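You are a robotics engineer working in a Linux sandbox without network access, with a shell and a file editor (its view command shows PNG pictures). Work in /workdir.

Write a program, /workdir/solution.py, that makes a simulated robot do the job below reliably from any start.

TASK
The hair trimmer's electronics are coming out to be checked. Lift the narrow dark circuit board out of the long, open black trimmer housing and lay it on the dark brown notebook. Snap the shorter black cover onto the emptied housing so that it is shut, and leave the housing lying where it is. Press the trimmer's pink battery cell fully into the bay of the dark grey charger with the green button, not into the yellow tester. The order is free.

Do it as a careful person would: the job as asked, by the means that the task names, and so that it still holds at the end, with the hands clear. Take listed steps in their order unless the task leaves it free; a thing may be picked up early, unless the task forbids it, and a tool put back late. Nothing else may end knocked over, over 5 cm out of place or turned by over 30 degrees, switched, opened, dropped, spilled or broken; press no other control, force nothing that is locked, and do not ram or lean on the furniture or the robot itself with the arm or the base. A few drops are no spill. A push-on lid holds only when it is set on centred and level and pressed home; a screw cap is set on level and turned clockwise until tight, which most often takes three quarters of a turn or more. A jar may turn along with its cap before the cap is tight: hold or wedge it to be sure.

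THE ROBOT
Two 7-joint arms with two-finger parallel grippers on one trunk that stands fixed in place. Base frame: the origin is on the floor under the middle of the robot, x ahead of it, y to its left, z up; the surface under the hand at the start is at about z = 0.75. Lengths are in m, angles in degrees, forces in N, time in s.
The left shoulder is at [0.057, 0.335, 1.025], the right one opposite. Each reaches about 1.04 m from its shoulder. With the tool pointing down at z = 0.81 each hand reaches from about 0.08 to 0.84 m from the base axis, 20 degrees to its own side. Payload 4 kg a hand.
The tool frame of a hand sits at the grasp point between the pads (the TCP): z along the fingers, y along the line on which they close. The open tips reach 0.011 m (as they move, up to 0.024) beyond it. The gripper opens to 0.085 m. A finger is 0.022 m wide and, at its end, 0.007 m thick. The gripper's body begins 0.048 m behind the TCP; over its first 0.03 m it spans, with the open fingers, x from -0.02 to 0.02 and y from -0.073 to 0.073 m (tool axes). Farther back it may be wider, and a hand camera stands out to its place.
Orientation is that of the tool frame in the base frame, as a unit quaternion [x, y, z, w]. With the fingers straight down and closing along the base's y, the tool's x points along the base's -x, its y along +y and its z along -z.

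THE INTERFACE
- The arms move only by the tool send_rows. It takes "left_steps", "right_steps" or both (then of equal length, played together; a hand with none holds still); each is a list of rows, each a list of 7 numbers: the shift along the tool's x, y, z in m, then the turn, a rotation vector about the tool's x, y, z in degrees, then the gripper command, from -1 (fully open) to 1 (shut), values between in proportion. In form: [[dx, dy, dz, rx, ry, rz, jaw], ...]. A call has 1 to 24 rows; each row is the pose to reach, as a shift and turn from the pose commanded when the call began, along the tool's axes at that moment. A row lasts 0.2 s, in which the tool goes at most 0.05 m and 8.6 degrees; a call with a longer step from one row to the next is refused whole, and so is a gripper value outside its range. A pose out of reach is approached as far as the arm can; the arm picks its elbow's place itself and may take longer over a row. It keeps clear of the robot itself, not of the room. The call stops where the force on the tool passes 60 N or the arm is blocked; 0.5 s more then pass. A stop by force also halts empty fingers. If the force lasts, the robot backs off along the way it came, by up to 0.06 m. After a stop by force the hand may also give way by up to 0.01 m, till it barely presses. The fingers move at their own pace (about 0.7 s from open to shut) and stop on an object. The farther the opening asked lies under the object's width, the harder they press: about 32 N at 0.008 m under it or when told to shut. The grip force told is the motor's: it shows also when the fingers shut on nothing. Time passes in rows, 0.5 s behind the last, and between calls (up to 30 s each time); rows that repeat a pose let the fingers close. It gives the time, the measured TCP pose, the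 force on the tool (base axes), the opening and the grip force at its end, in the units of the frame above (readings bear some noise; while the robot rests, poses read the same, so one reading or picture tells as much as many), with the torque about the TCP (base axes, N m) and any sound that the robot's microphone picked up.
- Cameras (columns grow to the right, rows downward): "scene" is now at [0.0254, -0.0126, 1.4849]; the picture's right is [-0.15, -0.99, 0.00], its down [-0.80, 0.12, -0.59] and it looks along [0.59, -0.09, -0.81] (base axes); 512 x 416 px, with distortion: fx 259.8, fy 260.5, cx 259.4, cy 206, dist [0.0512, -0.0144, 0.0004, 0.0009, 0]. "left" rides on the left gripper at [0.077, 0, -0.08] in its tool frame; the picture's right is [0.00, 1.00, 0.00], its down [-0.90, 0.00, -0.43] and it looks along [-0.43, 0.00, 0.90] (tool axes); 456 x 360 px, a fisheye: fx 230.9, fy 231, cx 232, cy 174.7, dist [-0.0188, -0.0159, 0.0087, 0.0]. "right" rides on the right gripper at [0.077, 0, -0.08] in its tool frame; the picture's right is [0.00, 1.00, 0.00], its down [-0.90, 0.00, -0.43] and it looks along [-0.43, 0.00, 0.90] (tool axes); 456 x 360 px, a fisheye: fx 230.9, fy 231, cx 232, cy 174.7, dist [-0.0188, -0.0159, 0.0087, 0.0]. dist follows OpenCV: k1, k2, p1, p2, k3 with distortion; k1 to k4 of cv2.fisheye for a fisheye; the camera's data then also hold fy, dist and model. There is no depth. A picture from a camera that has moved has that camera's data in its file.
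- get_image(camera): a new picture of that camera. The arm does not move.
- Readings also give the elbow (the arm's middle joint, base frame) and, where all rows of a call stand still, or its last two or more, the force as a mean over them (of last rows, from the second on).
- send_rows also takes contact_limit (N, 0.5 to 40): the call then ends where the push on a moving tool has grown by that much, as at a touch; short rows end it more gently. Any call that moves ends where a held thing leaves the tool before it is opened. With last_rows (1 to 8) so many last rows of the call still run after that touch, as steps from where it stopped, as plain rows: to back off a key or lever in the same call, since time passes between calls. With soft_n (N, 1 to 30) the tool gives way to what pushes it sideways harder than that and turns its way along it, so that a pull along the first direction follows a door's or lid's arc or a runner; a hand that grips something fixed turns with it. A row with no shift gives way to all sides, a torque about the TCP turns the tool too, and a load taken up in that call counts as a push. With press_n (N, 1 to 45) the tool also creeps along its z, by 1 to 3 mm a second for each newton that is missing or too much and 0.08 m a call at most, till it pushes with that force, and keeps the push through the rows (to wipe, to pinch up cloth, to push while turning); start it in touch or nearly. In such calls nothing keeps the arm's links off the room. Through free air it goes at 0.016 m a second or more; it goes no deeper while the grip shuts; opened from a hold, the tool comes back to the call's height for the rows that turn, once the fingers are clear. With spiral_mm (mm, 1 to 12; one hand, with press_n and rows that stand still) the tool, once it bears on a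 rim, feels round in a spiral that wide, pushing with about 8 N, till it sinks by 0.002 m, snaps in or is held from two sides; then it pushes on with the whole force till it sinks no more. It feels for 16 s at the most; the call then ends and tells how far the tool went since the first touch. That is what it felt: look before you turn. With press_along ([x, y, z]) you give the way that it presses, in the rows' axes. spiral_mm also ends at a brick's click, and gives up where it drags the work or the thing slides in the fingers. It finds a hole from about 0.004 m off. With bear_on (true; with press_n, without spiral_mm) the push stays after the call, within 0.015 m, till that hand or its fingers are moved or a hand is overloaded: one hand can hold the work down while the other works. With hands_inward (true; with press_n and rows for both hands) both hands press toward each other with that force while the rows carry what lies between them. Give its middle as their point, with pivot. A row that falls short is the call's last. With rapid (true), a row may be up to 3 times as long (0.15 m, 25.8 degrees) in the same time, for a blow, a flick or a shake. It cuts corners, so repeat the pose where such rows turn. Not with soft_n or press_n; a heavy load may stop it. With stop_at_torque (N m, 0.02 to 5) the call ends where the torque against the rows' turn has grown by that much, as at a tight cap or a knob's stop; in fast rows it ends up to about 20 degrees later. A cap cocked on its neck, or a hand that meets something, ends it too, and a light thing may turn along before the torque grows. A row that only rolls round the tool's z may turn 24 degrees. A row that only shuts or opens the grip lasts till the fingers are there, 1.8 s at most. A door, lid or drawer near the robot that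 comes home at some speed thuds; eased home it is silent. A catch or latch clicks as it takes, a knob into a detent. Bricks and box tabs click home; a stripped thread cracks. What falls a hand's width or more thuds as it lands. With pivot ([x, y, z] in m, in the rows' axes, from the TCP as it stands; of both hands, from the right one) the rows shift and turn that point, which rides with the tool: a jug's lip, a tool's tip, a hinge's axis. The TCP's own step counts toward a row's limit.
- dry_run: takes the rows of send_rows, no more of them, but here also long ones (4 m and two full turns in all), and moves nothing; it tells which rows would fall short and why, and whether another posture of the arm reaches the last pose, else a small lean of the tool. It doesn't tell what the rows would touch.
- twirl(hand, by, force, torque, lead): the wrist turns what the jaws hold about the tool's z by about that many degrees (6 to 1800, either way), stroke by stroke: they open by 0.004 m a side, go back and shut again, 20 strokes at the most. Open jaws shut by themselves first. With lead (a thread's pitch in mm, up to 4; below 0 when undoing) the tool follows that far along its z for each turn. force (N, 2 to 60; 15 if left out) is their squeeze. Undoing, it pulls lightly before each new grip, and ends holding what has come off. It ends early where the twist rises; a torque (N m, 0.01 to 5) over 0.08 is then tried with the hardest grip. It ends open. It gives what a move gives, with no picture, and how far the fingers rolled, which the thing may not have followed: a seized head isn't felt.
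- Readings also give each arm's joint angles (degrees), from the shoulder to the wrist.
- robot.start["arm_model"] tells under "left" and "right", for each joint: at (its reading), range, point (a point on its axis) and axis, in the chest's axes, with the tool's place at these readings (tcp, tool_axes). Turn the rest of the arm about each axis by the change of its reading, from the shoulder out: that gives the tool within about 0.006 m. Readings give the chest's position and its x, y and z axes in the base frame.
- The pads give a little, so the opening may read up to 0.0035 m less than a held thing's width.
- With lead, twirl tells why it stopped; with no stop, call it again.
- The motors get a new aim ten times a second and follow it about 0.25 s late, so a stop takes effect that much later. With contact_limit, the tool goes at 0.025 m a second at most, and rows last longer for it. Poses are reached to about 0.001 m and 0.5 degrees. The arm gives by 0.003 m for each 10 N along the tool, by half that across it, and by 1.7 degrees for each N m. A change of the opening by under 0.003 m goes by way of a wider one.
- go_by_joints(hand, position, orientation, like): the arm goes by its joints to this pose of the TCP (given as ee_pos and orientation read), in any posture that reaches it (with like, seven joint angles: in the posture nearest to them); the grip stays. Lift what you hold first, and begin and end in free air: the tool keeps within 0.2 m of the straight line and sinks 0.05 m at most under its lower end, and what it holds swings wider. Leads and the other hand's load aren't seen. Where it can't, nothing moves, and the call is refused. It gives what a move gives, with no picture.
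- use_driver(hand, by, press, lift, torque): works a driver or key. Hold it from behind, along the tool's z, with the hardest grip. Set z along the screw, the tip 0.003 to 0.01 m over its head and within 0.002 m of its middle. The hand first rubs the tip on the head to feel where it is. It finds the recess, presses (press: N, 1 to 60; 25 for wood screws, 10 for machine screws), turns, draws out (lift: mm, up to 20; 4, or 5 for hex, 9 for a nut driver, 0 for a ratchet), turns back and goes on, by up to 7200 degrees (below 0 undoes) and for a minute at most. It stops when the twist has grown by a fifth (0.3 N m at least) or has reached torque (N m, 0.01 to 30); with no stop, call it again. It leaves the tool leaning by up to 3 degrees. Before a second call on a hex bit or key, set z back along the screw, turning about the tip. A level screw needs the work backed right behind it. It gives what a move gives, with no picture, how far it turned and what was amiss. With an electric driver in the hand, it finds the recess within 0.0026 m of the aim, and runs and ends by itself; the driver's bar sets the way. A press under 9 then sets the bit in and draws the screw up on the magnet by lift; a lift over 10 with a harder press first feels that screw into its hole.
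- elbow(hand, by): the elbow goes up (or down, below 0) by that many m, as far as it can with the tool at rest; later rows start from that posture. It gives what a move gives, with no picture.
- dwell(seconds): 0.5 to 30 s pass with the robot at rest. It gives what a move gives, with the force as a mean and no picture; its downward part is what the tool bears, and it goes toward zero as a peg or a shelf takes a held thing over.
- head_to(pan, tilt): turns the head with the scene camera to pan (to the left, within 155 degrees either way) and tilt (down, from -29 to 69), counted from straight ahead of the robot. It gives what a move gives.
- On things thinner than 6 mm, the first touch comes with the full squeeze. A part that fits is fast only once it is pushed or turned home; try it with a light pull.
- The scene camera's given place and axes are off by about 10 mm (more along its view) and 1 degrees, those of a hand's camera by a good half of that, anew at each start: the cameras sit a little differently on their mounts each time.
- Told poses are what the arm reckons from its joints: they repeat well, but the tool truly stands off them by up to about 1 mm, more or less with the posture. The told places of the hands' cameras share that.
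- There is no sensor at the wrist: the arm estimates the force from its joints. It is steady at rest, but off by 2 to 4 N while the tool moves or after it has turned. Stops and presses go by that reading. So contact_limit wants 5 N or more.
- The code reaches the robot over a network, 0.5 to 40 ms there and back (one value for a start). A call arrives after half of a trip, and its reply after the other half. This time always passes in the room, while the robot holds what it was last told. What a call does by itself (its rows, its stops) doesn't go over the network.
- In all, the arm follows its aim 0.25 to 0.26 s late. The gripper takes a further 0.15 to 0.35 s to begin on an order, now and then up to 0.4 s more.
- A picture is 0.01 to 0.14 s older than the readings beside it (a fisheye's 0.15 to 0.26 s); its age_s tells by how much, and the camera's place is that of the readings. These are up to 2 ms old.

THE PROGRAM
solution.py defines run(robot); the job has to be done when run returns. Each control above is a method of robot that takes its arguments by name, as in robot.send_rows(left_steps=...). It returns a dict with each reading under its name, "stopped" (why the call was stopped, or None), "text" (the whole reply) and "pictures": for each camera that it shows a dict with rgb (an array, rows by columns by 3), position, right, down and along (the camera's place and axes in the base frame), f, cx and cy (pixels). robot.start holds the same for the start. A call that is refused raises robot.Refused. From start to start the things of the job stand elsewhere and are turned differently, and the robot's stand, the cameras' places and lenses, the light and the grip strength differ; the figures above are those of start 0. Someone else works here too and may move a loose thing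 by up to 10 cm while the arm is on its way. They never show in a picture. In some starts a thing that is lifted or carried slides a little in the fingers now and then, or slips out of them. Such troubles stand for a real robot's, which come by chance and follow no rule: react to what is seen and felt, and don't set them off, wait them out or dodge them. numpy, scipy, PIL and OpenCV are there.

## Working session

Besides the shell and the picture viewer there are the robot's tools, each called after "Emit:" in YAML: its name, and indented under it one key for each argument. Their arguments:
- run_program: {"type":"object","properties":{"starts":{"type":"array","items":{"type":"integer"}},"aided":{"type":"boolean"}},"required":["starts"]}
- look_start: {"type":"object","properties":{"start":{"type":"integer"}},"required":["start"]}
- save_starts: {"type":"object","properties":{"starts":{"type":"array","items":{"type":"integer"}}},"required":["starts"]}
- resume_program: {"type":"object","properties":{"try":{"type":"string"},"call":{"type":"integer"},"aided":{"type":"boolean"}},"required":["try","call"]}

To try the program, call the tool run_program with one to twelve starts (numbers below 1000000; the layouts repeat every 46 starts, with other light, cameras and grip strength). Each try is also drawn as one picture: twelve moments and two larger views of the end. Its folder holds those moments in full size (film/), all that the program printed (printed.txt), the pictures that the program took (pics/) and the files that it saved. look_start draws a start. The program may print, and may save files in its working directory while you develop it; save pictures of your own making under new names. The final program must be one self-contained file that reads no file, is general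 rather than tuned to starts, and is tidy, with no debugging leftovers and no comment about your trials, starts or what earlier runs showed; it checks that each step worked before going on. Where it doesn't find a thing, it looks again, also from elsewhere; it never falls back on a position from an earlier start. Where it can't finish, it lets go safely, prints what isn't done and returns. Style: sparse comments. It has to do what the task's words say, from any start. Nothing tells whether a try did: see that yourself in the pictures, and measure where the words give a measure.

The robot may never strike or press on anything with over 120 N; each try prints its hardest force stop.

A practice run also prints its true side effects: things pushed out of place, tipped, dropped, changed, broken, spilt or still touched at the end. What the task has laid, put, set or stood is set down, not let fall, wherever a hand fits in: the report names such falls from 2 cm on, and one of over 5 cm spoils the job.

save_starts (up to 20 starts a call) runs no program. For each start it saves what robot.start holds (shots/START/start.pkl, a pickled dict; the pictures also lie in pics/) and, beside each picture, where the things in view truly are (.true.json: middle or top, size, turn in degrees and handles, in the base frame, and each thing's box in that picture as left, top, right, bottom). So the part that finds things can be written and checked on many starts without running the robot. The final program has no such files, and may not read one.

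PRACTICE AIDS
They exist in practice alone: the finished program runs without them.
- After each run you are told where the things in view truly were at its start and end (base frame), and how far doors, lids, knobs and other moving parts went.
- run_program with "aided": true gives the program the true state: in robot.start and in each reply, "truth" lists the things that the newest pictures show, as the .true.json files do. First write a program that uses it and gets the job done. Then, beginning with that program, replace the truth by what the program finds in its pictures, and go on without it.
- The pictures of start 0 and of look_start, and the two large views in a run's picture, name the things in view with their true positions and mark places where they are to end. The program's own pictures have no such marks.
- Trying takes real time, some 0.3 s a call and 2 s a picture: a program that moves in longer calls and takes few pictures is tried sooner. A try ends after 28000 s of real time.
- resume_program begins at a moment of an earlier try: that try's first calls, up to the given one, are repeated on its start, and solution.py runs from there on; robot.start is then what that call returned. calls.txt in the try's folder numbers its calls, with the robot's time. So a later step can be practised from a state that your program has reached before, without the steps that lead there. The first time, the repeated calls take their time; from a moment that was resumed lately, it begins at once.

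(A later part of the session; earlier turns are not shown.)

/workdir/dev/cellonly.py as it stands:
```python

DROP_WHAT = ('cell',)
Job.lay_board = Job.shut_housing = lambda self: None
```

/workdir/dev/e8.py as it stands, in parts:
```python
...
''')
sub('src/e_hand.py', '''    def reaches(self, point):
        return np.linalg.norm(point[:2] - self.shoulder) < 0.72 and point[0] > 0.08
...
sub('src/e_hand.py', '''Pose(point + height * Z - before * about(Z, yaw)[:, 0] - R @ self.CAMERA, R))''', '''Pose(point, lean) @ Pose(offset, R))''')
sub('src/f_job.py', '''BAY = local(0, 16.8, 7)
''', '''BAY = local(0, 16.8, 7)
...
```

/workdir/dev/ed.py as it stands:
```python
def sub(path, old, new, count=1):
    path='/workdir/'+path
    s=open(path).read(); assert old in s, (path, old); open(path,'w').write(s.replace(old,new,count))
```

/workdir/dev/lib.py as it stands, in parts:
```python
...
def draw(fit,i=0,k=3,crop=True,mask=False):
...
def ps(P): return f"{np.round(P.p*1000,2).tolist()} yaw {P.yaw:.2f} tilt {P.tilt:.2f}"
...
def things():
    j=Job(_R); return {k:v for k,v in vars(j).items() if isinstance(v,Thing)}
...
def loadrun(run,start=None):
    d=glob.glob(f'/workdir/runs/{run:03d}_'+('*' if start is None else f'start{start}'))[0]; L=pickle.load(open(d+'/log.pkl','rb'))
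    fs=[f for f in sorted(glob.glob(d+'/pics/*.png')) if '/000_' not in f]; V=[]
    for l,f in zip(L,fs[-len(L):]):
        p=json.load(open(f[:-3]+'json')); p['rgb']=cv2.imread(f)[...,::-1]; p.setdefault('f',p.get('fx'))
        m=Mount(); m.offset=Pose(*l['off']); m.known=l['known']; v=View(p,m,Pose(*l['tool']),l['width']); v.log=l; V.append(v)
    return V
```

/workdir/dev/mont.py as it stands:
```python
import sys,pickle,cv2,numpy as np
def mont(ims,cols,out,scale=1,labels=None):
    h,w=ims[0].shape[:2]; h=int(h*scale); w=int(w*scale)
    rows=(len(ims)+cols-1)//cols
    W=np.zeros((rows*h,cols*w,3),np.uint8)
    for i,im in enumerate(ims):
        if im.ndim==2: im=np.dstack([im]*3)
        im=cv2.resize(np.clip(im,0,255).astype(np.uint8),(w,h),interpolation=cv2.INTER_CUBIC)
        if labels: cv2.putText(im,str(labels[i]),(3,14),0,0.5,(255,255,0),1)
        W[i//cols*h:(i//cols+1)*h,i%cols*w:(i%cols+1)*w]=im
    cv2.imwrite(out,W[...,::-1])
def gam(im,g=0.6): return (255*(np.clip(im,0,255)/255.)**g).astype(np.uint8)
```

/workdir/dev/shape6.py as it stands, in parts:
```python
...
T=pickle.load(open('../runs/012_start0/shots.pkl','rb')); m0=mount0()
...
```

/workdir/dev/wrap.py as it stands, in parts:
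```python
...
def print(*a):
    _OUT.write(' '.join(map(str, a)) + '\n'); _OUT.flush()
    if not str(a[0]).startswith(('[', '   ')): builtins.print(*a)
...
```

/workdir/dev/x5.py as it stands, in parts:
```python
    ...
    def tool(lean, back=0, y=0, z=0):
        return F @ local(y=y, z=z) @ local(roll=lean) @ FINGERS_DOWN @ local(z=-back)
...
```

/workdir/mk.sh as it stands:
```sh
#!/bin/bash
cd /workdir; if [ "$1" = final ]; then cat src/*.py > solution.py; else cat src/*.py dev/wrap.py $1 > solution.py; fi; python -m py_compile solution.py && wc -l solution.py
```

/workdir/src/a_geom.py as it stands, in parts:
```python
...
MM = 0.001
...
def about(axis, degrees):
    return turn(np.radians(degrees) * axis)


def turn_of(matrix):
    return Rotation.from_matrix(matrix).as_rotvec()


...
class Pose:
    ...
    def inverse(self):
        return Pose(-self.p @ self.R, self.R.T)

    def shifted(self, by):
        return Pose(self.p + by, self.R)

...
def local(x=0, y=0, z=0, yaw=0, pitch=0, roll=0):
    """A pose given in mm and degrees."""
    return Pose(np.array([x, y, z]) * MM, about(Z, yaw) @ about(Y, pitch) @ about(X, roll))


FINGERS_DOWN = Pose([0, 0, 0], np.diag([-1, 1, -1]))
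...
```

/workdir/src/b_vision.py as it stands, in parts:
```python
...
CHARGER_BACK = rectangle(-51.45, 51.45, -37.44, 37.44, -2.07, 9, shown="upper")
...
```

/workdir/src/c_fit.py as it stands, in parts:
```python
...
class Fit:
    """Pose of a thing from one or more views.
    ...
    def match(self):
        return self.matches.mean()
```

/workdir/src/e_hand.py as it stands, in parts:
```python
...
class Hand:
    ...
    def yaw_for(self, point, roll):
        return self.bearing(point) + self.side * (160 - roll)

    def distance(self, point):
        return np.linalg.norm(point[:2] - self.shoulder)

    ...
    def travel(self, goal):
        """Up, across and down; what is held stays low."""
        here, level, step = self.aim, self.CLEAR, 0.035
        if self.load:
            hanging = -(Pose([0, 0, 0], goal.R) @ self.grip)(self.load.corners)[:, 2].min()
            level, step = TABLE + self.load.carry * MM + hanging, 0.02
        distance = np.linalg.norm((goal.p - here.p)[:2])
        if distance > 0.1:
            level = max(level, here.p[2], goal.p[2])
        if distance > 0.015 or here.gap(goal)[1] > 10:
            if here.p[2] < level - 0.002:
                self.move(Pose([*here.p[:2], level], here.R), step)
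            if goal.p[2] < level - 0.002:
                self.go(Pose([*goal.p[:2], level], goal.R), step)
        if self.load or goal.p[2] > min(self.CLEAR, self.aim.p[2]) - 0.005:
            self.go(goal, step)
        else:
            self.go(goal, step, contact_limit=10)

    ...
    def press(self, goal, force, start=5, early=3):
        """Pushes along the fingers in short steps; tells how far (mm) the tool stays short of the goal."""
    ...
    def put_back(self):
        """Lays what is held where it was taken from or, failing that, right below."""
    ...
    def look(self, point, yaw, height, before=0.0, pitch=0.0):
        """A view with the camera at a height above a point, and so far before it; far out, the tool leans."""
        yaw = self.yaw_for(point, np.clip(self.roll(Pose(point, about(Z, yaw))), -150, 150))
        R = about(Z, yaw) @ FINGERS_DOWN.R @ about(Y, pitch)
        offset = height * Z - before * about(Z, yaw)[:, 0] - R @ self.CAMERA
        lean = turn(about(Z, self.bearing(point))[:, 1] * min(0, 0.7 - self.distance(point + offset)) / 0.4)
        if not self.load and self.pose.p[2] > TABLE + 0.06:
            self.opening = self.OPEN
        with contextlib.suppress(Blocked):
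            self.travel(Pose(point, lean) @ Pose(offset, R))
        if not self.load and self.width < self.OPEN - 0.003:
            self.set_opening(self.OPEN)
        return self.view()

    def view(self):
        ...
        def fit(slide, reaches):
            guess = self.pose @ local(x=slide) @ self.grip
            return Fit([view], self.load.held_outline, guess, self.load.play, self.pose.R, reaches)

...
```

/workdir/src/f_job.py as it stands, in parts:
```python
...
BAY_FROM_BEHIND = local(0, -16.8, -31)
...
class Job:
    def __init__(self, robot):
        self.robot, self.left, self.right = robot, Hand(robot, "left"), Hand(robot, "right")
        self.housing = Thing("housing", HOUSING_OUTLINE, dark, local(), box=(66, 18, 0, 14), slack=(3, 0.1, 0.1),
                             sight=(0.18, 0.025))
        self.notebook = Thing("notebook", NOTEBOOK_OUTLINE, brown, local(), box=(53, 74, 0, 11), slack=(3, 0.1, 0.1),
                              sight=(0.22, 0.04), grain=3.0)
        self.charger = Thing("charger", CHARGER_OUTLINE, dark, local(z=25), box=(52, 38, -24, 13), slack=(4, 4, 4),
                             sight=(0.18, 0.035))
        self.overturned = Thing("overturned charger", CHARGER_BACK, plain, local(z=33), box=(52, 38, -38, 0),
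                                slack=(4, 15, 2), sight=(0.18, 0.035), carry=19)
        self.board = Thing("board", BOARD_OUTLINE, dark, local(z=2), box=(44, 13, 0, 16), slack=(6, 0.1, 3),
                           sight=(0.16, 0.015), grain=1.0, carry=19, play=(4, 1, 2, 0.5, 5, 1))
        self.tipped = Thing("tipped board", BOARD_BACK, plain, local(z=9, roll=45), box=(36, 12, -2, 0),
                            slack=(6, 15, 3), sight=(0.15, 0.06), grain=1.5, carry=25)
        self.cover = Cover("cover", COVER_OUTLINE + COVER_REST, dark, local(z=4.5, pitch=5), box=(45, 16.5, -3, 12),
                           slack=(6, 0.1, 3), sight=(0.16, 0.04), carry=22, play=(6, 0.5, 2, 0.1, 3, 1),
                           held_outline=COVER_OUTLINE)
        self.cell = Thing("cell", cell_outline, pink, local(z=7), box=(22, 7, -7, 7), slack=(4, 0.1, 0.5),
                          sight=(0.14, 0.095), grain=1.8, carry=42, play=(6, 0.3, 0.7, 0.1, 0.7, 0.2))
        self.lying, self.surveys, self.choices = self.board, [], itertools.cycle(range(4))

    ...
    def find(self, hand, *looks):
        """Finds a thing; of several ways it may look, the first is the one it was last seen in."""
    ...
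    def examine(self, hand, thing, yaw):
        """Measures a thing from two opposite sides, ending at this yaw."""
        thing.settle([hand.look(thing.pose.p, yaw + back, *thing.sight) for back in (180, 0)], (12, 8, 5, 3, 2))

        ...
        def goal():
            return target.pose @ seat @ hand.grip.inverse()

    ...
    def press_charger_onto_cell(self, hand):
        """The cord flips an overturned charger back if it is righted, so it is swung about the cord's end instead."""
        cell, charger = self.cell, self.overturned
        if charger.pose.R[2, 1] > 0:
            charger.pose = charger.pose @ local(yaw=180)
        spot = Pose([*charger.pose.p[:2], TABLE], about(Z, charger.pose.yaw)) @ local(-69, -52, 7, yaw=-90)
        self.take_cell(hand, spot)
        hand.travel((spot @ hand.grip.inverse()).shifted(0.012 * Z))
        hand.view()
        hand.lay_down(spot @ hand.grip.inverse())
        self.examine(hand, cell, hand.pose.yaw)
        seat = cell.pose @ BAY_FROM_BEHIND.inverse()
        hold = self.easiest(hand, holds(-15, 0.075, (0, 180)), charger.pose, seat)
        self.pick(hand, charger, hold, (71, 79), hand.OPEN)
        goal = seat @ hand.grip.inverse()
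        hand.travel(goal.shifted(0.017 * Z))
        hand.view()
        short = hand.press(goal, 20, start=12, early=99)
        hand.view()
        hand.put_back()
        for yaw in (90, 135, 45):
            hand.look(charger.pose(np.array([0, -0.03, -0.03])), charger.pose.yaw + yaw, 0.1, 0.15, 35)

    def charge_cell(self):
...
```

View /workdir/dev/a.png

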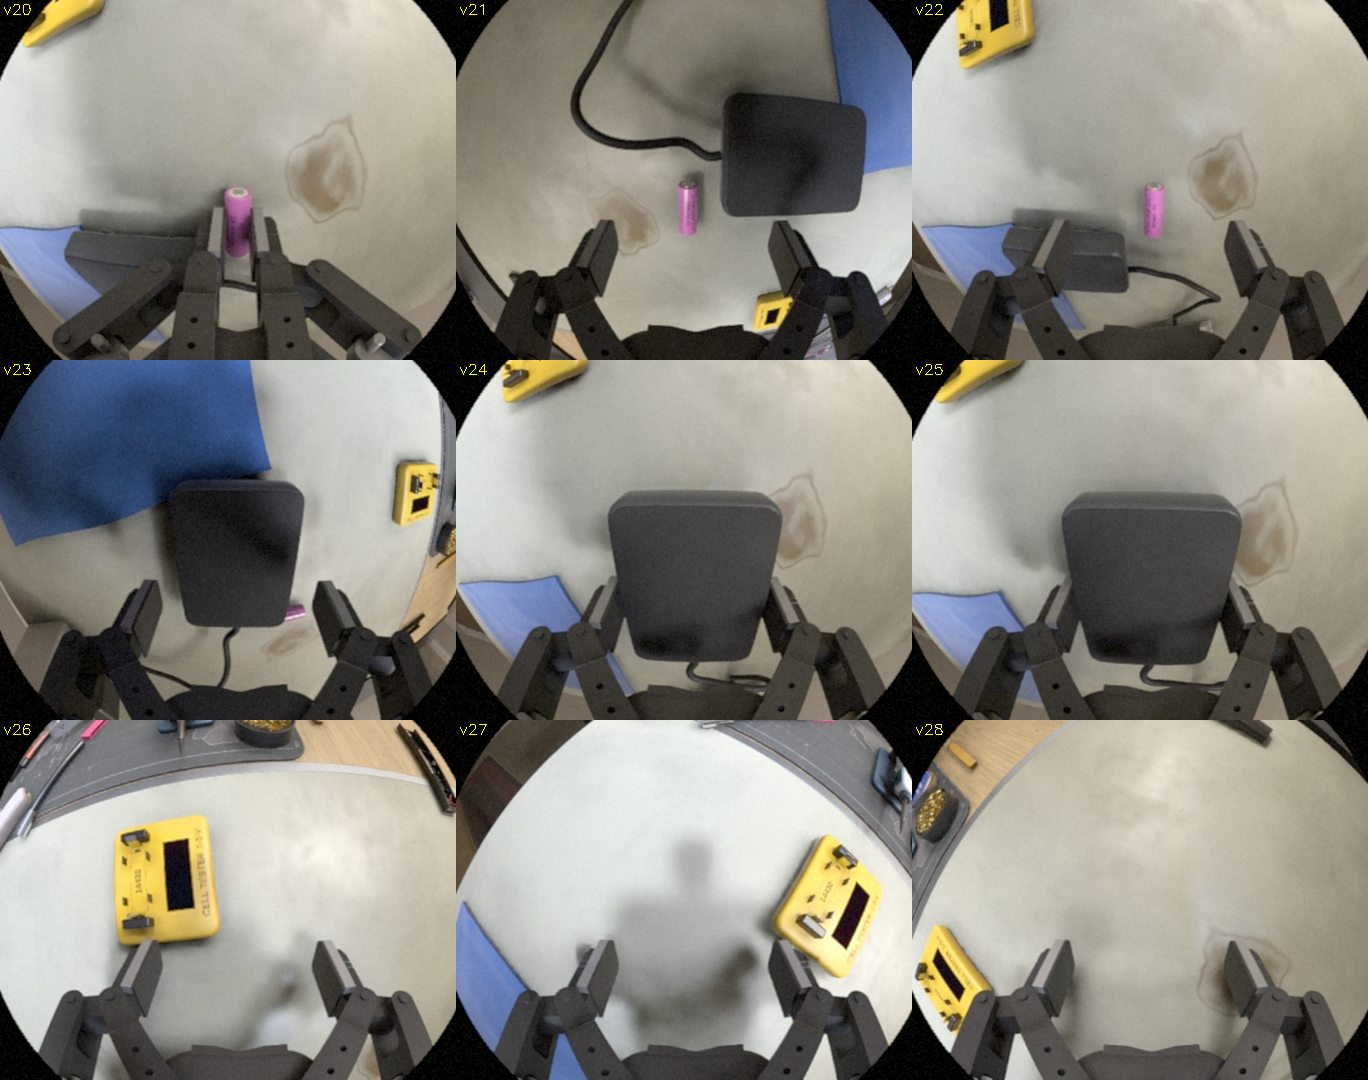

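```bash
cd /workdir && grep -h "press short" runs/039_start100[02346]/log.txt | grep -v snap | cut -c1-220 | head -10; ls runs/040_start11/film; tail -8 runs/040_start11/calls.txt | cut -c1-150; python - <<'E'
import cv2,glob
f=sorted(glob.glob('/workdir/runs/040_start11/film/*.png'))
import numpy as np
ims=[cv2.imread(x) for x in f]
print([i.shape for i in ims])
im=cv2.imread('/workdir/runs/040_start11/film.png')
cv2.imwrite('/workdir/dev/a.png',np.hstack([cv2.resize(ims[0],None,fx=1.3,fy=1.3),cv2.resize(ims[11],None,fx=1.3,fy=1.3)]))
E
```

```text
[106 v18] press short 0.7 heard ''  814.7:-1 813.5:-2 813.1:2 812.6:4 808.4:1 808.2:2 806.5:2 804.9:1 804.8:3 804.7:4 804.6:7 804.6:9 804.6:11 804.6:13 804.5:16
[129 v19] press short -2.5 heard ''  820.7:-1 818.4:-2 817.7:-1 815.4:-1 814.2:-0 813.4:1 811.7:0 811.5:2 811.5:4 811.4:7 811.5:9 811.5:11 811.5:14 811.5:14 811.3:18
[104 v17] press short -0.2 heard ''  816.4:-0 815.5:0 814.6:3 811.9:-0 811.1:2 809.7:3 807.9:2 806.4:4 805.0:1 804.7:4 804.7:6 804.6:7 804.5:11 804.3:12 804.3:16 804.2:18
[127 v18] press short -3.9 heard ''  821.1:0 818.8:1 818.0:0 816.7:-0 814.6:-1 813.8:1 811.6:1 811.5:3 811.3:4 811.1:7 810.8:9 810.8:10 810.6:14 810.7:16 810.7:19
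[108 v18] press short 0.0 heard ''  815.4:3 812.7:1 811.8:1 811.0:2 808.7:2 807.4:2 806.6:3 804.8:3 804.8:5 804.9:8 804.7:10 804.5:11 804.7:36
[133 v19] press short -3.6 heard ''  822.0:0 819.7:1 818.5:0 817.5:1 814.9:2 814.0:3 813.0:3 812.0:4 811.8:6 811.5:9 811.5:10 811.4:12 811.5:15 811.3:15 811.5:16 811.4:19 811.6:20
[99 v16] press short 0.1 heard ''  817.9:-2 816.2:-0 815.8:1 813.7:-2 811.9:-0 810.0:-1 809.7:0 807.9:0 807.8:1 807.5:2 807.5:7 807.2:8 807.1:11 807.1:14 807.1:15 807.0:18
[122 v17] press short -3.6 heard ''  823.9:-2 822.6:-2 820.7:-1 819.5:-2 817.7:-3 817.0:-2 815.2:-2 814.3:1 814.1:1 814.0:5 813.9:7 813.9:8 813.8:12 813.7:13 813.8:17
[109 v18] press short 1.2 heard ''  814.5:1 813.6:1 812.9:3 809.9:-0 809.6:1 807.6:1 805.5:0 805.3:2 804.3:3 804.3:5 804.2:7 804.2:11 804.1:13 804.1:16 804.1:18
[131 v19] press short -2.8 heard ''  820.2:0 817.7:0 816.8:-0 815.5:-0 813.4:0 812.5:1 811.3:3 811.2:5 811.1:7 810.9:10 810.8:12 810.8:13 810.8:17 810.8:18
00_0s.png
01_17s.png
02_34s.png
03_55s.png
04_77s.png
05_93s.png
06_118s.png
07_142s.png
08_179s.png
09_211s.png
10_249s.png
11_279s.png
168 265.8 s send_rows
169 271.2 s send_rows
170 272.1 s send_rows
171 272.8 s send_rows
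172 272.8 s get_image
173 275.1 s send_rows
174 277.6 s send_rows
175 278.5 s send_rows
[(400, 640, 3), (400, 640, 3), (400, 640, 3), (400, 640, 3), (400, 640, 3), (400, 640, 3), (400, 640, 3), (400, 640, 3), (400, 640, 3), (400, 640, 3), (400, 640, 3), (400, 640, 3)]
```

View /workdir/dev/a.png

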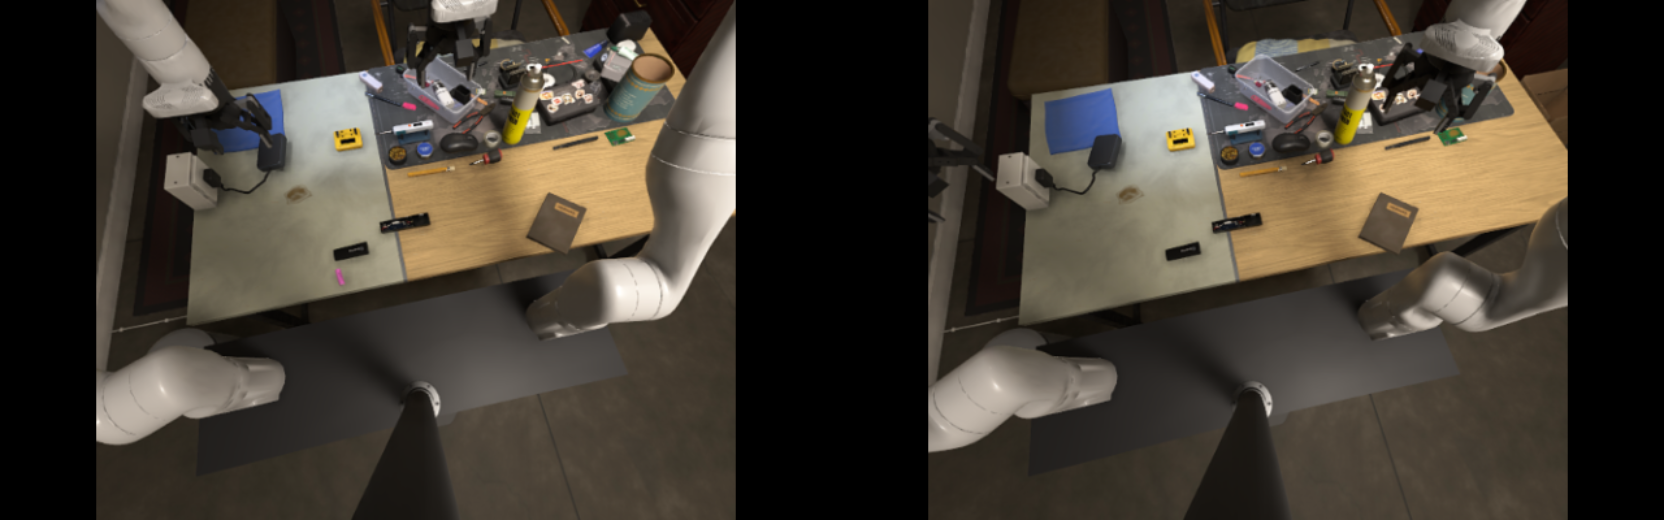

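```bash
cd /workdir/dev && python - <<'E'
from lib import *
V=loadrun(40,11); T=things()['overturned']; ims=[]
grip=Pose(np.array([-0.4,0,-0.5])*MM, FINGERS_DOWN.R@about(Z,180))
for i in (24,25):
    v=V[i]
    for play in ((6,0.3,6,0.1,4,0.3),(6,0.3,1,0.1,1,0.3)):
      for dz in (0,-5):
        f=Fit([v],CHARGER_BACK,v.tool@local(z=dz)@grip,play,v.tool.R,(8,5,3,2))
        g=v.tool.inverse()@f.pose
        print(i,play,dz,(g.p/MM).round(2),np.degrees(turn_of(grip.R.T@g.R)).round(2),f.match.round(2),round(f.swell,2))
    ims.append(draw(f))
v=V[23]; P=Pose([0.6599,0.2823,0.7825],about(Z,172.1)@about(X,14.7))
f=T.fit([V[14],V[15]],P); print(ps(f.pose),np.degrees(turn_of(about(Z,-f.pose.yaw)@f.pose.R)),f.swell); ims+= [draw(f,0),draw(f,1)]
f=T.fit([V[14],V[15],V[23],V[21]],P); print(ps(f.pose),np.degrees(turn_of(about(Z,-f.pose.yaw)@f.pose.R)),f.swell,f.matches,f.shifts/MM); ims+= [draw(f,2),draw(f,3)]
mont(ims,3,'a.png',1)
E
```

```text
24 (6, 0.3, 6, 0.1, 4, 0.3) 0 [-0.78  0.48 -0.36] [-0.07  0.51 -0.22] 0.98 -0.0
24 (6, 0.3, 6, 0.1, 4, 0.3) -5 [-0.78  0.47 -0.37] [-0.07  0.51 -0.22] 0.98 -0.01
24 (6, 0.3, 1, 0.1, 1, 0.3) 0 [-0.79  0.48 -0.36] [-0.07  0.5  -0.22] 0.98 -0.0
24 (6, 0.3, 1, 0.1, 1, 0.3) -5 [ 0.39 -0.08 -1.79] [-0.04 -0.11  0.08] 0.77 -0.11
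25 (6, 0.3, 6, 0.1, 4, 0.3) 0 [-0.44  0.51 -3.46] [-0.05 -0.41 -0.39] 0.93 -0.0
25 (6, 0.3, 6, 0.1, 4, 0.3) -5 [-0.42  0.51 -3.47] [-0.05 -0.4  -0.39] 0.94 -0.0
25 (6, 0.3, 1, 0.1, 1, 0.3) 0 [-0.53  0.52 -3.33] [-0.05 -0.43 -0.4 ] 0.94 0.08
25 (6, 0.3, 1, 0.1, 1, 0.3) -5 [-0.3   0.51 -3.56] [-0.04 -0.37 -0.4 ] 0.93 -0.06
[659.91, 282.32, 782.52] yaw 172.05 tilt 14.66 [1.44988293e+01 2.14279650e+00 8.86776667e-15] -0.0253821664660978
[659.65, 282.64, 783.28] yaw 172.20 tilt 14.87 [ 1.46980679e+01  2.24825160e+00 -3.28438627e-14] -0.2260956544834366 [0.89893161 0.97168173 0.84982893 1.        ] [[ 0.43689295 -0.52182723  0.10648761]
 [ 0.05382602  0.20215788 -0.29814456]
 [-1.52196311  0.40370555 -0.09868104]
 [ 1.03096252 -0.08365361  0.30259921]]
```

View /workdir/dev/a.png

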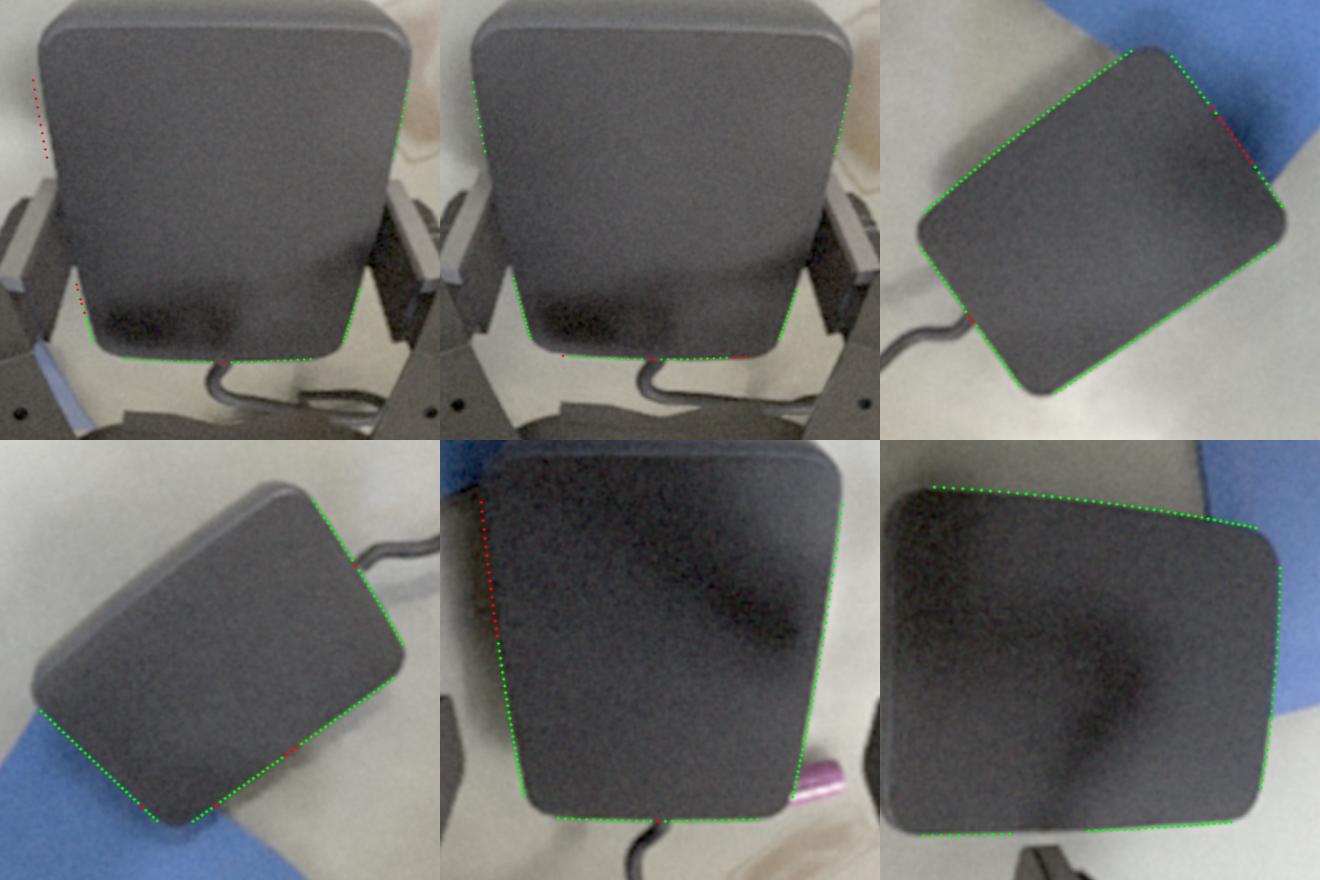

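```bash
cd /workdir && cat > dev/e9.py <<'E'
import sys; sys.path.insert(0,'/workdir/dev')
from ed import sub
sub('src/e_hand.py', "        if distance > 0.1:\n", "        if distance > 0.1 and self.distance(goal.p) < 0.64:\n")
sub('src/e_hand.py', "min(0, 0.7 - self.distance", "min(0, 0.68 - self.distance")
sub('src/f_job.py', "slack=(4, 15, 2), sight=(0.18, 0.035), carry=19)", "slack=(4, 15, 2), sight=(0.18, 0.035), carry=19, play=(4, 0.3, 4, 0.1, 2, 0.3))")
sub('src/f_job.py', '''        goal = seat @ hand.grip.inverse()
        hand.travel(goal.shifted(0.017 * Z))
        hand.view()
        short = hand.press(goal, 20, start=12, early=99)
        hand.view()
        hand.put_back()
        for yaw in (90, 135, 45):
            hand.look(charger.pose(np.array([0, -0.03, -0.03])), charger.pose.yaw + yaw, 0.1, 0.15, 35)
''', '''        for _ in range(2):
            hand.travel((seat @ hand.grip.inverse()).shifted(0.017 * Z))
            hand.view()
        hand.press(seat @ hand.grip.inverse(), 17, start=13, early=99)
        hand.view()
        hand.put_back()
        self.find(hand, charger)
        self.examine(hand, charger, hand.yaw_for(charger.pose.p, 110))
        if charger.pose.R[2, 1] > 0:
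            charger.pose = charger.pose @ local(yaw=180)
        for yaw in (90, 60):
            hand.look((charger.pose @ BAY_FROM_BEHIND).p, charger.pose.yaw + yaw, 0.06, 0.17, -35)
''')
E
python dev/e9.py && ./mk.sh dev/cellonly.py
```

```text
1184 solution.py
```

Emit:
run_program:
  starts: [57,5]

```text
start 57: the program ran to its end; ended at 277 s after 175 calls; force stops 0; side effects: none; picture: runs/041_start57/film.png
truly, at the start (base frame, m): circuit board middle [0.37, -0.028, 0.76], turned 90.0 degrees; dark notebook middle [0.289, -0.438, 0.755], turned -131.0 degrees; trimmer housing middle [0.37, -0.049, 0.757], turned 90.0 degrees; battery cell middle [0.258, 0.137, 0.757], turned -170.0 degrees; cell charger bay top [0.658, 0.26, 0.764], turned -7.0 degrees; flux tin lid middle [0.584, -0.148, 0.768], turned 90.0 degrees; flux brush middle [0.518, -0.153, 0.754], turned -92.0 degrees; computer mouse middle [0.585, -0.25, 0.772], turned 174.0 degrees; flux tin middle [0.584, -0.148, 0.761], turned 90.0 degrees; contact cleaner nozzle middle [0.584, -0.416, 0.964], slid to -0.0 (shut 0.0, open 0.003); cordless soldering iron middle [0.654, -0.1, 0.784], turned 90.0 degrees; brass wool pot middle [0.584, -0.068, 0.766], turned 90.0 degrees; stubby screwdriver middle [0.518, -0.31, 0.766], turned 95.0 degrees; contact cleaner can middle [0.584, -0.408, 0.853], turned 90.0 degrees; soldering iron stand middle [0.654, -0.128, 0.77], turned 90.0 degrees; clear tape roll middle [0.582, -0.348, 0.762], turned 90.0 degrees
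truly, at the end (base frame, m): circuit board middle [0.37, -0.028, 0.76], turned 90.0 degrees; dark notebook middle [0.289, -0.438, 0.755], turned -131.0 degrees; trimmer housing middle [0.37, -0.049, 0.757], turned 90.0 degrees; battery cell middle [0.587, 0.24, 0.757], turned -98.0 degrees; cell charger bay top [0.658, 0.258, 0.764], turned -15.0 degrees; contact cleaner nozzle middle [0.584, -0.416, 0.964], slid to -0.0 (shut 0.0, open 0.003); contact cleaner can middle [0.584, -0.408, 0.853], turned 90.0 degrees; notebook cover middle [0.289, -0.438, 0.761], turned to -0.0 degrees (shut 0.0, open 178.0); cell charger plug middle [0.575, 0.427, 0.806], turned 0.0 degrees; stubby screwdriver middle [0.518, -0.31, 0.766], turned 95.0 degrees; cell charger cord middle [0.564, 0.349, 0.771]; clear tape roll middle [0.582, -0.348, 0.762], turned 90.0 degrees; computer mouse middle [0.585, -0.25, 0.772], turned 174.0 degrees; stiff cleaning brush middle [0.522, -0.582, 0.754], turned 93.0 degrees; trimmer cover middle [0.32, 0.101, 0.758], turned 90.0 degrees; flux brush middle [0.518, -0.153, 0.754], turned -92.0 degrees
truly, parts that move: contact cleaner nozzle slides from 0 (shut) to 3 (open) mm: -0 at the start, -0 to -0 on the way, -0 at the end; notebook cover turns from 0 (shut) to 178 (open) degrees: -0 at the start, -0 to -0 on the way, -0 at the end; trimmer power button slides from 0 (shut) to 1 (open) mm: -0 at the start, -0 to -0 on the way, -0 at the end; circuit board spring contact slides from -1 (shut) to 2 (open) mm: -0.6 at the start, -0.6 to -0.6 on the way, -0.6 at the end; motor spring clip slides from -1 (shut) to 1 (open) mm: -0.6 at the start, -0.6 to -0.6 on the way, -0.6 at the end; soldering iron button slides from 0 (shut) to 1 (open) mm: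 -0 at the start, -0 to -0 on the way, -0 at the end; cell tester spring contact slides from -1 (shut) to 2 (open) mm: -0.6 at the start, -0.6 to -0.6 on the way, -0.6 at the end
Not done: the cover is not on the housing.

start 5: the program ran to its end; ended at 984 s after 521 calls; force stops 0; side effects: none; picture: runs/041_start5/film.png
truly, at the start (base frame, m): circuit board middle [0.42, 0.022, 0.76], turned 90.0 degrees; dark notebook middle [0.415, -0.405, 0.755], turned 151.0 degrees; trimmer housing middle [0.42, 0.001, 0.757], turned 90.0 degrees; battery cell middle [0.497, 0.11, 0.757], turned 18.0 degrees; cell charger bay top [0.793, 0.433, 0.767], turned 39.0 degrees; flux brush middle [0.568, -0.103, 0.754], turned -92.0 degrees; flux tin lid middle [0.634, -0.098, 0.768], turned 90.0 degrees; flux tin middle [0.634, -0.098, 0.761], turned 90.0 degrees; computer mouse middle [0.635, -0.2, 0.772], turned 174.0 degrees; contact cleaner nozzle middle [0.634, -0.366, 0.964], slid to -0.0 (shut 0.0, open 0.003); brass wool pot middle [0.634, -0.018, 0.766], turned 90.0 degrees; trimmer cover middle [0.37, 0.151, 0.758], turned 90.0 degrees; cordless soldering iron middle [0.704, -0.05, 0.784], turned 90.0 degrees; stubby screwdriver middle [0.568, -0.26, 0.766], turned 95.0 degrees; trimmer power button middle [0.369, 0.122, 0.761], slid to -0.0 (shut 0.0, open 0.001); circuit board spring contact middle [0.417, 0.003, 0.759], slid to -0.0006 (shut -0.001, open 0.002)
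truly, at the end (base frame, m): circuit board middle [0.42, 0.022, 0.76], turned 90.0 degrees; dark notebook middle [0.415, -0.405, 0.755], turned 151.0 degrees; trimmer housing middle [0.42, 0.001, 0.757], turned 90.0 degrees; cell charger bay top [0.793, 0.405, 0.767], turned 13.0 degrees; contact cleaner nozzle middle [0.634, -0.366, 0.964], slid to -0.0 (shut 0.0, open 0.003); notebook cover middle [0.415, -0.405, 0.761], turned to -0.0 degrees (shut 0.0, open 178.0); contact cleaner can middle [0.634, -0.358, 0.853], turned 90.0 degrees; trimmer cover middle [0.37, 0.151, 0.758], turned 90.0 degrees; stubby screwdriver middle [0.568, -0.26, 0.766], turned 95.0 degrees; cell charger plug middle [0.625, 0.477, 0.806], turned 0.0 degrees; trimmer power button middle [0.369, 0.122, 0.761], slid to -0.0 (shut 0.0, open 0.001); stiff cleaning brush middle [0.572, -0.532, 0.754], turned 93.0 degrees; clear tape roll middle [0.632, -0.298, 0.762], turned 90.0 degrees; cell charger cord middle [0.663, 0.416, 0.778]; computer mouse middle [0.635, -0.2, 0.772], turned 174.0 degrees; thermal pad blister pack middle [0.67, -0.435, 0.756], turned 78.0 degrees
truly, parts that move: contact cleaner nozzle slides from 0 (shut) to 3 (open) mm: -0 at the start, -0 to -0 on the way, -0 at the end; trimmer power button slides from 0 (shut) to 1 (open) mm: -0 at the start, -0 to -0 on the way, -0 at the end; circuit board spring contact slides from -1 (shut) to 2 (open) mm: -0.6 at the start, -0.6 to -0.6 on the way, -0.6 at the end; notebook cover turns from 0 (shut) to 178 (open) degrees: -0 at the start, -0 to -0 on the way, -0 at the end; motor spring clip slides from -1 (shut) to 1 (open) mm: -0.6 at the start, -0.6 to -0.6 on the way, -0.6 at the end; soldering iron button slides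 from 0 (shut) to 1 (open) mm: -0 at the start, -0 to -0 on the way, -0 at the end; cell tester spring contact slides from -1 (shut) to 2 (open) mm: -0.6 at the start, -0.6 to -0.6 on the way, -0.6 at the end; circuit board button slides from 0 (shut) to 0 (open) mm: -0 at the start, -0 to -0 on the way, -0 at the end
Setback: the charger is not to be seen.
Setback: the charger is not to be seen.
Setback: the overturned charger slipped out of the fingers.
Setback: the overturned charger has been moved.
Setback: the left hand does not get there.
Setback: the cell is not to be seen.
Not done: the cell is not in the charger; the cover is not on the housing.
```

```bash
cd /workdir/dev && for s in 57 5; do grep -vE "park|unwind|housing" ../runs/041_start$s/log.txt | sed -E 's/the force on the tool changed[^[]*//; s/left hand out of reach, approached as far as the arm can://' | cut -c1-250; echo; done
```

```text
[57 v13] confirm charger False from (673.5 80.2 771.1) y-89.7 t6.5 ->  [0.36, 0.34, 0.25]
[60 v14] confirm charger False from (599.0 432.9 773.9) y-176.0 t8.1 ->  [0.33, 0.3, 0.3]
[64 v15] confirm overturned charger True from (661.2 282.3 785.0) y172.4 t14.8 -> (660.9 282.1 783.6) y172.7 t14.2 [0.87, 0.87, 0.0]
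[72 v17]    settle overturned charger (660.9 282.4 783.1) y172.4 t14.6 m[0.88, 0.91] sh0.19
[76 v18] confirm cell True from (257.6 138.1 757.7) y10.7 t0.0 -> (258.3 136.4 759.2) y10.4 t0.1 [1.0, 1.0, 0.53]
[88 v20]    settle cell (258.5 136.4 758.6) y10.5 t0.3 m[1.0, 1.0] sh0.25
[93 v21]    settle cell (258.5 136.3 758.7) y-169.4 t0.6 m[1.0, 1.0, 1.0] sh0.40
[97 v21] pick cell w0.0139 j [28.0, 28.0, -22.0, 136.0, 32.0, 21.0, 92.0]
[102 v22]    grip cell (1.1 -0.5 20.7) r[-0.1, -0.3, -179.9] m0.96 w0.0139
[103 v22]    left stopped=stopped in row 7 (left hand): [] at (585.6 240.6 779.5) y82.5 t0.1 j [5.0, 48.0, -8.0, 87.0, 8.0, 46.0, 82.0]
[105 v22] lay_down goal (585.4 241.1 777.7) y82.3 t0.2
[118 v24]    settle cell (582.8 239.8 758.5) y-97.4 t0.3 m[1.0, 0.99] sh0.13
[127 v25] pick overturned charger w0.076 j [-1.0, 53.0, 4.0, 71.0, -21.0, 58.0, 22.0]
[131 v26]    grip overturned charger (-1.4 -0.7 -0.4) r[-0.5, -0.3, 179.9] m0.96 w0.076
[134 v27]    grip overturned charger (-1.0 -0.7 0.4) r[-0.6, -0.3, 179.9] m0.96 w0.076
[144 v27] press short 9.9 heard ''  802.4:-4 801.2:-3 800.9:-3 800.7:0 800.5:2 800.5:5 800.3:9 800.1:9 799.8:11
[146 v28]    grip overturned charger (-0.8 -0.7 -0.2) r[-2.1, -0.4, 180.0] m0.98 w0.076
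[150 v28]    left stopped=stopped in row 8 (left hand): [] at (658.1 282.9 783.4) y172.4 t14.5 j [-1.0, 55.0, 4.0, 72.0, -22.0, 56.0, 24.0]
[152 v28] lay_down goal (658.0 282.5 783.0) y172.4 t14.7
[157 v29] confirm overturned charger True from (657.4 283.7 783.4) y-7.8 t14.7 -> (663.6 279.4 782.8) y164.7 t14.4 [0.85, 0.85, 0.85]
[165 v31]    settle overturned charger (664.0 279.4 782.9) y164.5 t15.1 m[0.91, 0.87] sh0.33

[63 v15] confirm overturned charger False from (783.8 455.8 783.0) y39.0 t15.6 ->  [0.66, 0.66, 0.55]
[64 v15]    left stopped=None [' row 4 (row 4: joint 4 at its end (1 is at the shoulder); short by 0.031 m and 0.0 degrees)'] at (735.3 453.5 1009.3) y174.1 t2.3 j [-10.0, 65.0, 12.0, 2.0, -11.0, 110.0, 17.0]
Setback: the charger is not to be seen.
[102 v27] confirm overturned charger False from (783.9 455.9 783.1) y38.5 t15.7 ->  [0.03, 0.03, 0.02]
[103 v27]    left stopped=None [' row 4 (row 4: joint 4 at its end (1 is at the shoulder); short by 0.016 m and 0.0 degrees)'] at (733.4 598.9 1024.4) y54.6 t10.5 j [-22.0, 65.0, -2.0, 2.0, 1.0, 103.0, 147.0]
Setback: the charger is not to be seen.
[137 v38] confirm overturned charger True from (784.1 456.2 783.1) y38.9 t15.9 -> (785.8 451.7 787.0) y39.0 t4.6 [0.75, 0.75, 0.53]
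[138 v38]    left stopped=None [' row 12 (row 12: joint 4 at its end (1 is at the shoulder); short by 0.002 m and 3.0 degrees)'] at (770.6 453.1 904.2) y116.5 t6.6 j [-7.0, 74.0, 18.0, 2.0, -12.0, 102.0, 72.0]
[143 v39]    left stopped=None [' row 12 (row 12: joint 4 at its end (1 is at the shoulder); short by 0.004 m and 6.0 degrees)'] at (765.4 439.7 885.8) y170.8 t2.0 j [-7.0, 75.0, 38.0, 2.0, -35.0, 103.0, 18.0]
[147 v40]    settle overturned charger (778.0 449.6 784.9) y38.4 t16.9 m[0.77, 0.67] sh0.31
[151 v41] confirm cell True from (496.9 109.6 760.1) y18.2 t0.0 -> (496.5 109.6 759.4) y18.3 t0.1 [1.0, 1.0, 0.5]
[163 v43]    settle cell (496.8 109.9 758.1) y18.4 t0.4 m[1.0, 1.0] sh0.41
[169 v44]    settle cell (496.8 109.8 758.0) y18.5 t0.3 m[1.0, 1.0, 1.0] sh0.53
[173 v44] pick cell w0.014 j [58.0, 52.0, 54.0, 98.0, -49.0, 57.0, -4.0]
[178 v45]    grip cell (0.4 0.4 19.9) r[-0.5, 0.1, 179.8] m0.77 w0.014
[179 v45]    left stopped=stopped in row 7 (left hand): [] at (757.2 365.5 780.0) y128.5 t0.2 j [6.0, 71.0, 36.0, 37.0, -35.0, 78.0, 66.0]
[181 v45] lay_down goal (756.2 366.7 776.9) y128.6 t0.3
[194 v47]    settle cell (754.8 365.6 757.8) y-53.1 t0.2 m[0.79, 0.78] sh0.25
[203 v48] pick overturned charger w0.076 j [-2.0, 66.0, 37.0, 50.0, -52.0, 67.0, -1.0]
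[205 v48]    left stopped=stopped in row 13 (left hand): the held thing left the tool; the commanded pose is now the measured one [] at (773.7 395.6 815.6) y156.2 t5.7 j [-3.0, 76.0, 35.0, 17.0, -39.0, 92.0, 37.0]
[205 v48] send FAILED the overturned charger slipped out of the fingers
Setback: the overturned charger slipped out of the fingers.
[207 v48]    left stopped=None [' row 3 (row 3: joint 4 at its end (1 is at the shoulder); short by 0.033 m and 0.0 degrees)'] at (770.5 396.5 876.1) y156.5 t5.5 j [-7.0, 76.0, 40.0, 2.0, -45.0, 103.0, 30.0]
[227 v54] confirm overturned charger True from (797.8 432.7 785.0) y24.3 t11.6 -> (786.5 426.1 787.4) y22.1 t0.0 [0.8, 0.8, 0.65]
[228 v54]    left stopped=None [' row 12 (row 12: joint 4 at its end (1 is at the shoulder); short by 0.002 m and 6.0 degrees)'] at (778.0 430.1 905.5) y111.7 t8.1 j [-4.0, 74.0, 43.0, 2.0, -34.0, 102.0, 75.0]
[236 v56]    settle overturned charger (786.7 426.6 787.7) y22.2 t16.5 m[0.6, 0.91] sh0.22
[245 v58] confirm cell True from (754.8 365.6 757.8) y-53.1 t0.2 -> (698.4 322.9 758.6) y124.4 t0.0 [1.0, 1.0, 0.42]
[257 v60]    settle cell (698.6 322.7 757.7) y124.3 t0.1 m[1.0, 1.0] sh0.28
[262 v61]    settle cell (698.6 322.6 757.7) y-55.7 t0.1 m[1.0, 1.0, 1.0] sh0.39
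[266 v61] pick cell w0.014 j [26.0, 76.0, 80.0, 60.0, -73.0, 89.0, 88.0]
[271 v62]    grip cell (0.2 0.5 20.0) r[0.5, -0.1, -179.9] m0.62 w0.014
[272 v62]    left stopped=stopped in row 7 (left hand): [] at (742.6 352.5 777.8) y112.0 t0.1 j [17.0, 80.0, 78.0, 44.0, -74.0, 90.0, 94.0]
[274 v62] lay_down goal (742.7 352.9 777.0) y112.1 t0.3
[287 v64]    settle cell (744.5 353.1 758.0) y-67.5 t0.5 m[1.0, 1.0] sh0.20
[292 v65] still_there overturned charger NO (785.0 425.7 787.0) y22.0 t16.5 m0.73
[292 v65] pick FAILED the overturned charger has been moved
Setback: the overturned charger has been moved.
[314 v71] confirm overturned charger True from (790.8 433.9 789.0) y22.4 t14.7 -> (786.5 426.2 787.4) y22.1 t16.3 [0.81, 0.78, 0.78]
[315 v71]    left stopped=None [' row 12 (row 12: joint 4 at its end (1 is at the shoulder); short by 0.002 m and 3.0 degrees)'] at (774.4 431.1 904.0) y114.8 t7.0 j [-4.0, 74.0, 56.0, 2.0, -49.0, 103.0, 73.0]
[323 v73]    settle overturned charger (786.5 426.7 787.9) y22.1 t16.9 m[0.59, 0.9] sh0.23
[327 v74] confirm cell True from (744.5 353.1 758.0) y-67.5 t0.5 -> (744.5 353.2 758.7) y112.6 t0.0 [1.0, 1.0, 1.0]
[339 v76]    settle cell (744.7 353.1 757.8) y112.7 t0.3 m[1.0, 1.0] sh0.36
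[344 v77]    settle cell (744.6 353.1 757.9) y-67.5 t0.4 m[1.0, 1.0, 1.0] sh0.48
[348 v77] pick cell w0.0137 j [17.0, 84.0, 97.0, 42.0, -91.0, 99.0, 93.0]
[351 v78]    grip cell (-0.5 0.4 21.0) r[-0.6, 0.4, 179.7] m0.85 w0.0137
[352 v78]    left stopped=stopped in row 7 (left hand): [] at (741.7 352.2 778.9) y112.3 t0.5 j [18.0, 85.0, 96.0, 45.0, -91.0, 98.0, 95.0]
[354 v78] lay_down goal (742.7 352.5 778.0) y112.3 t0.4
[367 v80]    settle cell (741.1 352.0 757.7) y-67.4 t0.2 m[1.0, 1.0] sh0.32
[372 v81]    settle overturned charger (786.0 426.6 787.9) y22.1 t16.8 m[0.59, 0.9, 0.74] sh0.95
[376 v81] pick overturned charger w0.076 j [8.0, 81.0, 87.0, 49.0, -98.0, 90.0, 17.0]
[380 v82]    grip overturned charger (-3.6 0.8 0.3) r[-4.2, -0.0, -179.8] m0.92 w0.076
[383 v83]    grip overturned charger (-3.6 0.6 0.5) r[-4.1, -0.0, -179.8] m0.90 w0.076
[399 v83] press short 2.6 heard ''  801.8:-2 801.2:-1 800.3:1 800.1:5 800.0:6 800.0:6 799.6:8 799.3:9 798.4:10 797.5:12 796.2:9 794.8:12 794.3:12 793.3:12 791.6:14
[401 v84]    grip overturned charger (-5.6 0.6 -5.5) r[0.5, -0.0, 180.0] m0.69 w0.076
[405 v84]    left stopped=stopped in row 11 (left hand): [] at (786.7 426.8 783.5) y-157.9 t17.0 j [8.0, 83.0, 88.0, 48.0, -100.0, 90.0, 18.0]
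[407 v84] lay_down goal (786.1 426.5 787.6) y-157.9 t16.8
[409 v84]    left stopped=None [' row 6 (row 6: joint 4 at its end (1 is at the shoulder); short by 0.003 m and 6.0 degrees)'] at (778.4 434.5 882.2) y172.6 t11.6 j [-11.0, 76.0, 86.0, 3.0, -97.0, 102.0, 19.0]
[413 v85] confirm overturned charger False from (780.6 425.0 788.1) y22.2 t17.2 ->  [0.69, 0.69, 0.58]
[431 v91] confirm overturned charger False from (792.6 431.8 783.0) y13.2 t15.2 ->  [0.23, 0.23, 0.0]
[432 v91]    left stopped=None [' row 4 (row 4: joint 4 at its end (1 is at the shoulder); short by 0.017 m and 0.0 degrees)'] at (729.6 604.7 1023.4) y118.8 t10.1 j [-22.0, 64.0, 51.0, 2.0, -51.0, 104.0, 84.0]
[445 v95] confirm overturned charger True from (780.6 425.0 788.1) y22.2 t17.2 -> (785.5 430.3 780.5) y13.9 t17.4 [0.67, 0.54, 0.54]
[446 v95]    left stopped=None [' row 14 (row 14: joint 4 at its end (1 is at the shoulder); short by 0.002 m and 6.0 degrees)'] at (768.6 423.4 899.0) y124.0 t5.0 j [-4.0, 74.0, 57.0, 2.0, -52.0, 104.0, 63.0]
[454 v97]    settle overturned charger (786.8 427.8 784.9) y13.4 t15.5 m[0.62, 0.73] sh0.32
[455 v97]    left stopped=None [' row 10 (row 10: joint 4 at its end (1 is at the shoulder); short by 0.003 m and 1.0 degrees)'] at (798.3 358.3 875.6) y100.7 t32.3 j [13.0, 81.0, 126.0, 2.0, -93.0, 100.0, 74.0]
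[456 v97]    left stopped=None [' row 1 (row 1: joint 4 at its end (1 is at the shoulder); short by 0.006 m and 3.0 degrees)'] at (798.1 357.8 875.8) y101.2 t32.2 j [13.0, 81.0, 126.0, 2.0, -93.0, 100.0, 74.0]
[457 v97]    left stopped=None [' row 1 (row 1: joint 4 at its end (1 is at the shoulder); short by 0.006 m and 3.0 degrees)'] at (797.0 356.7 876.0) y101.6 t32.2 j [13.0, 81.0, 126.0, 2.0, -92.0, 100.0, 73.0]
Setback: the left hand does not get there.
[459 v97]    left stopped=None [' row 1 (row 1: joint 4 at its end (1 is at the shoulder); short by 0.012 m and 0.0 degrees)'] at (795.4 357.5 897.6) y101.2 t32.1 j [13.0, 79.0, 125.0, 2.0, -92.0, 102.0, 74.0]
[484 v104] confirm overturned charger True from (787.8 434.9 785.8) y10.9 t15.3 -> (787.6 426.6 785.4) y12.8 t12.6 [0.75, 0.73, 0.73]
[492 v106]    settle overturned charger (786.8 427.7 785.0) y13.4 t15.0 m[0.6, 0.79] sh0.41
[496 v107] confirm cell False from (741.1 352.0 757.7) y-67.4 t0.2 ->  [0.0, 0.0, 0.0]
[498 v107]    left stopped=None [' row 5 (row 5: joint 4 at its end (1 is at the shoulder); short by 0.012 m and 1.0 degrees)'] at (740.8 363.0 1028.7) y36.3 t3.1 j [-0.0, 65.0, 131.0, 2.0, -130.0, 114.0, 146.0]
[499 v107]    left stopped=None [' row 1 (row 1: joint 4 at its end (1 is at the shoulder); short by 0.009 m and 1.0 degrees)'] at (740.8 361.7 1030.8) y36.3 t3.2 j [-0.0, 64.0, 131.0, 2.0, -130.0, 114.0, 146.0]
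[500 v107]    left stopped=None [' row 1 (row 1: joint 4 at its end (1 is at the shoulder); short by 0.007 m and 1.0 degrees)'] at (739.8 361.8 1033.6) y36.4 t3.2 j [-0.0, 64.0, 131.0, 2.0, -130.0, 114.0, 146.0]
[520 v113] confirm cell False from (741.1 352.0 757.7) y-67.4 t0.2 ->  [0.0, 0.0, 0.0]
Setback: the cell is not to be seen.
[521 v113]    left stopped=None [' row 5 (row 5: joint 4 at its end (1 is at the shoulder); short by 0.008 m and 0.0 degrees)'] at (762.0 373.4 1009.1) y36.4 t5.4 j [-3.0, 65.0, 45.0, 2.0, -45.0, 108.0, 148.0]
```

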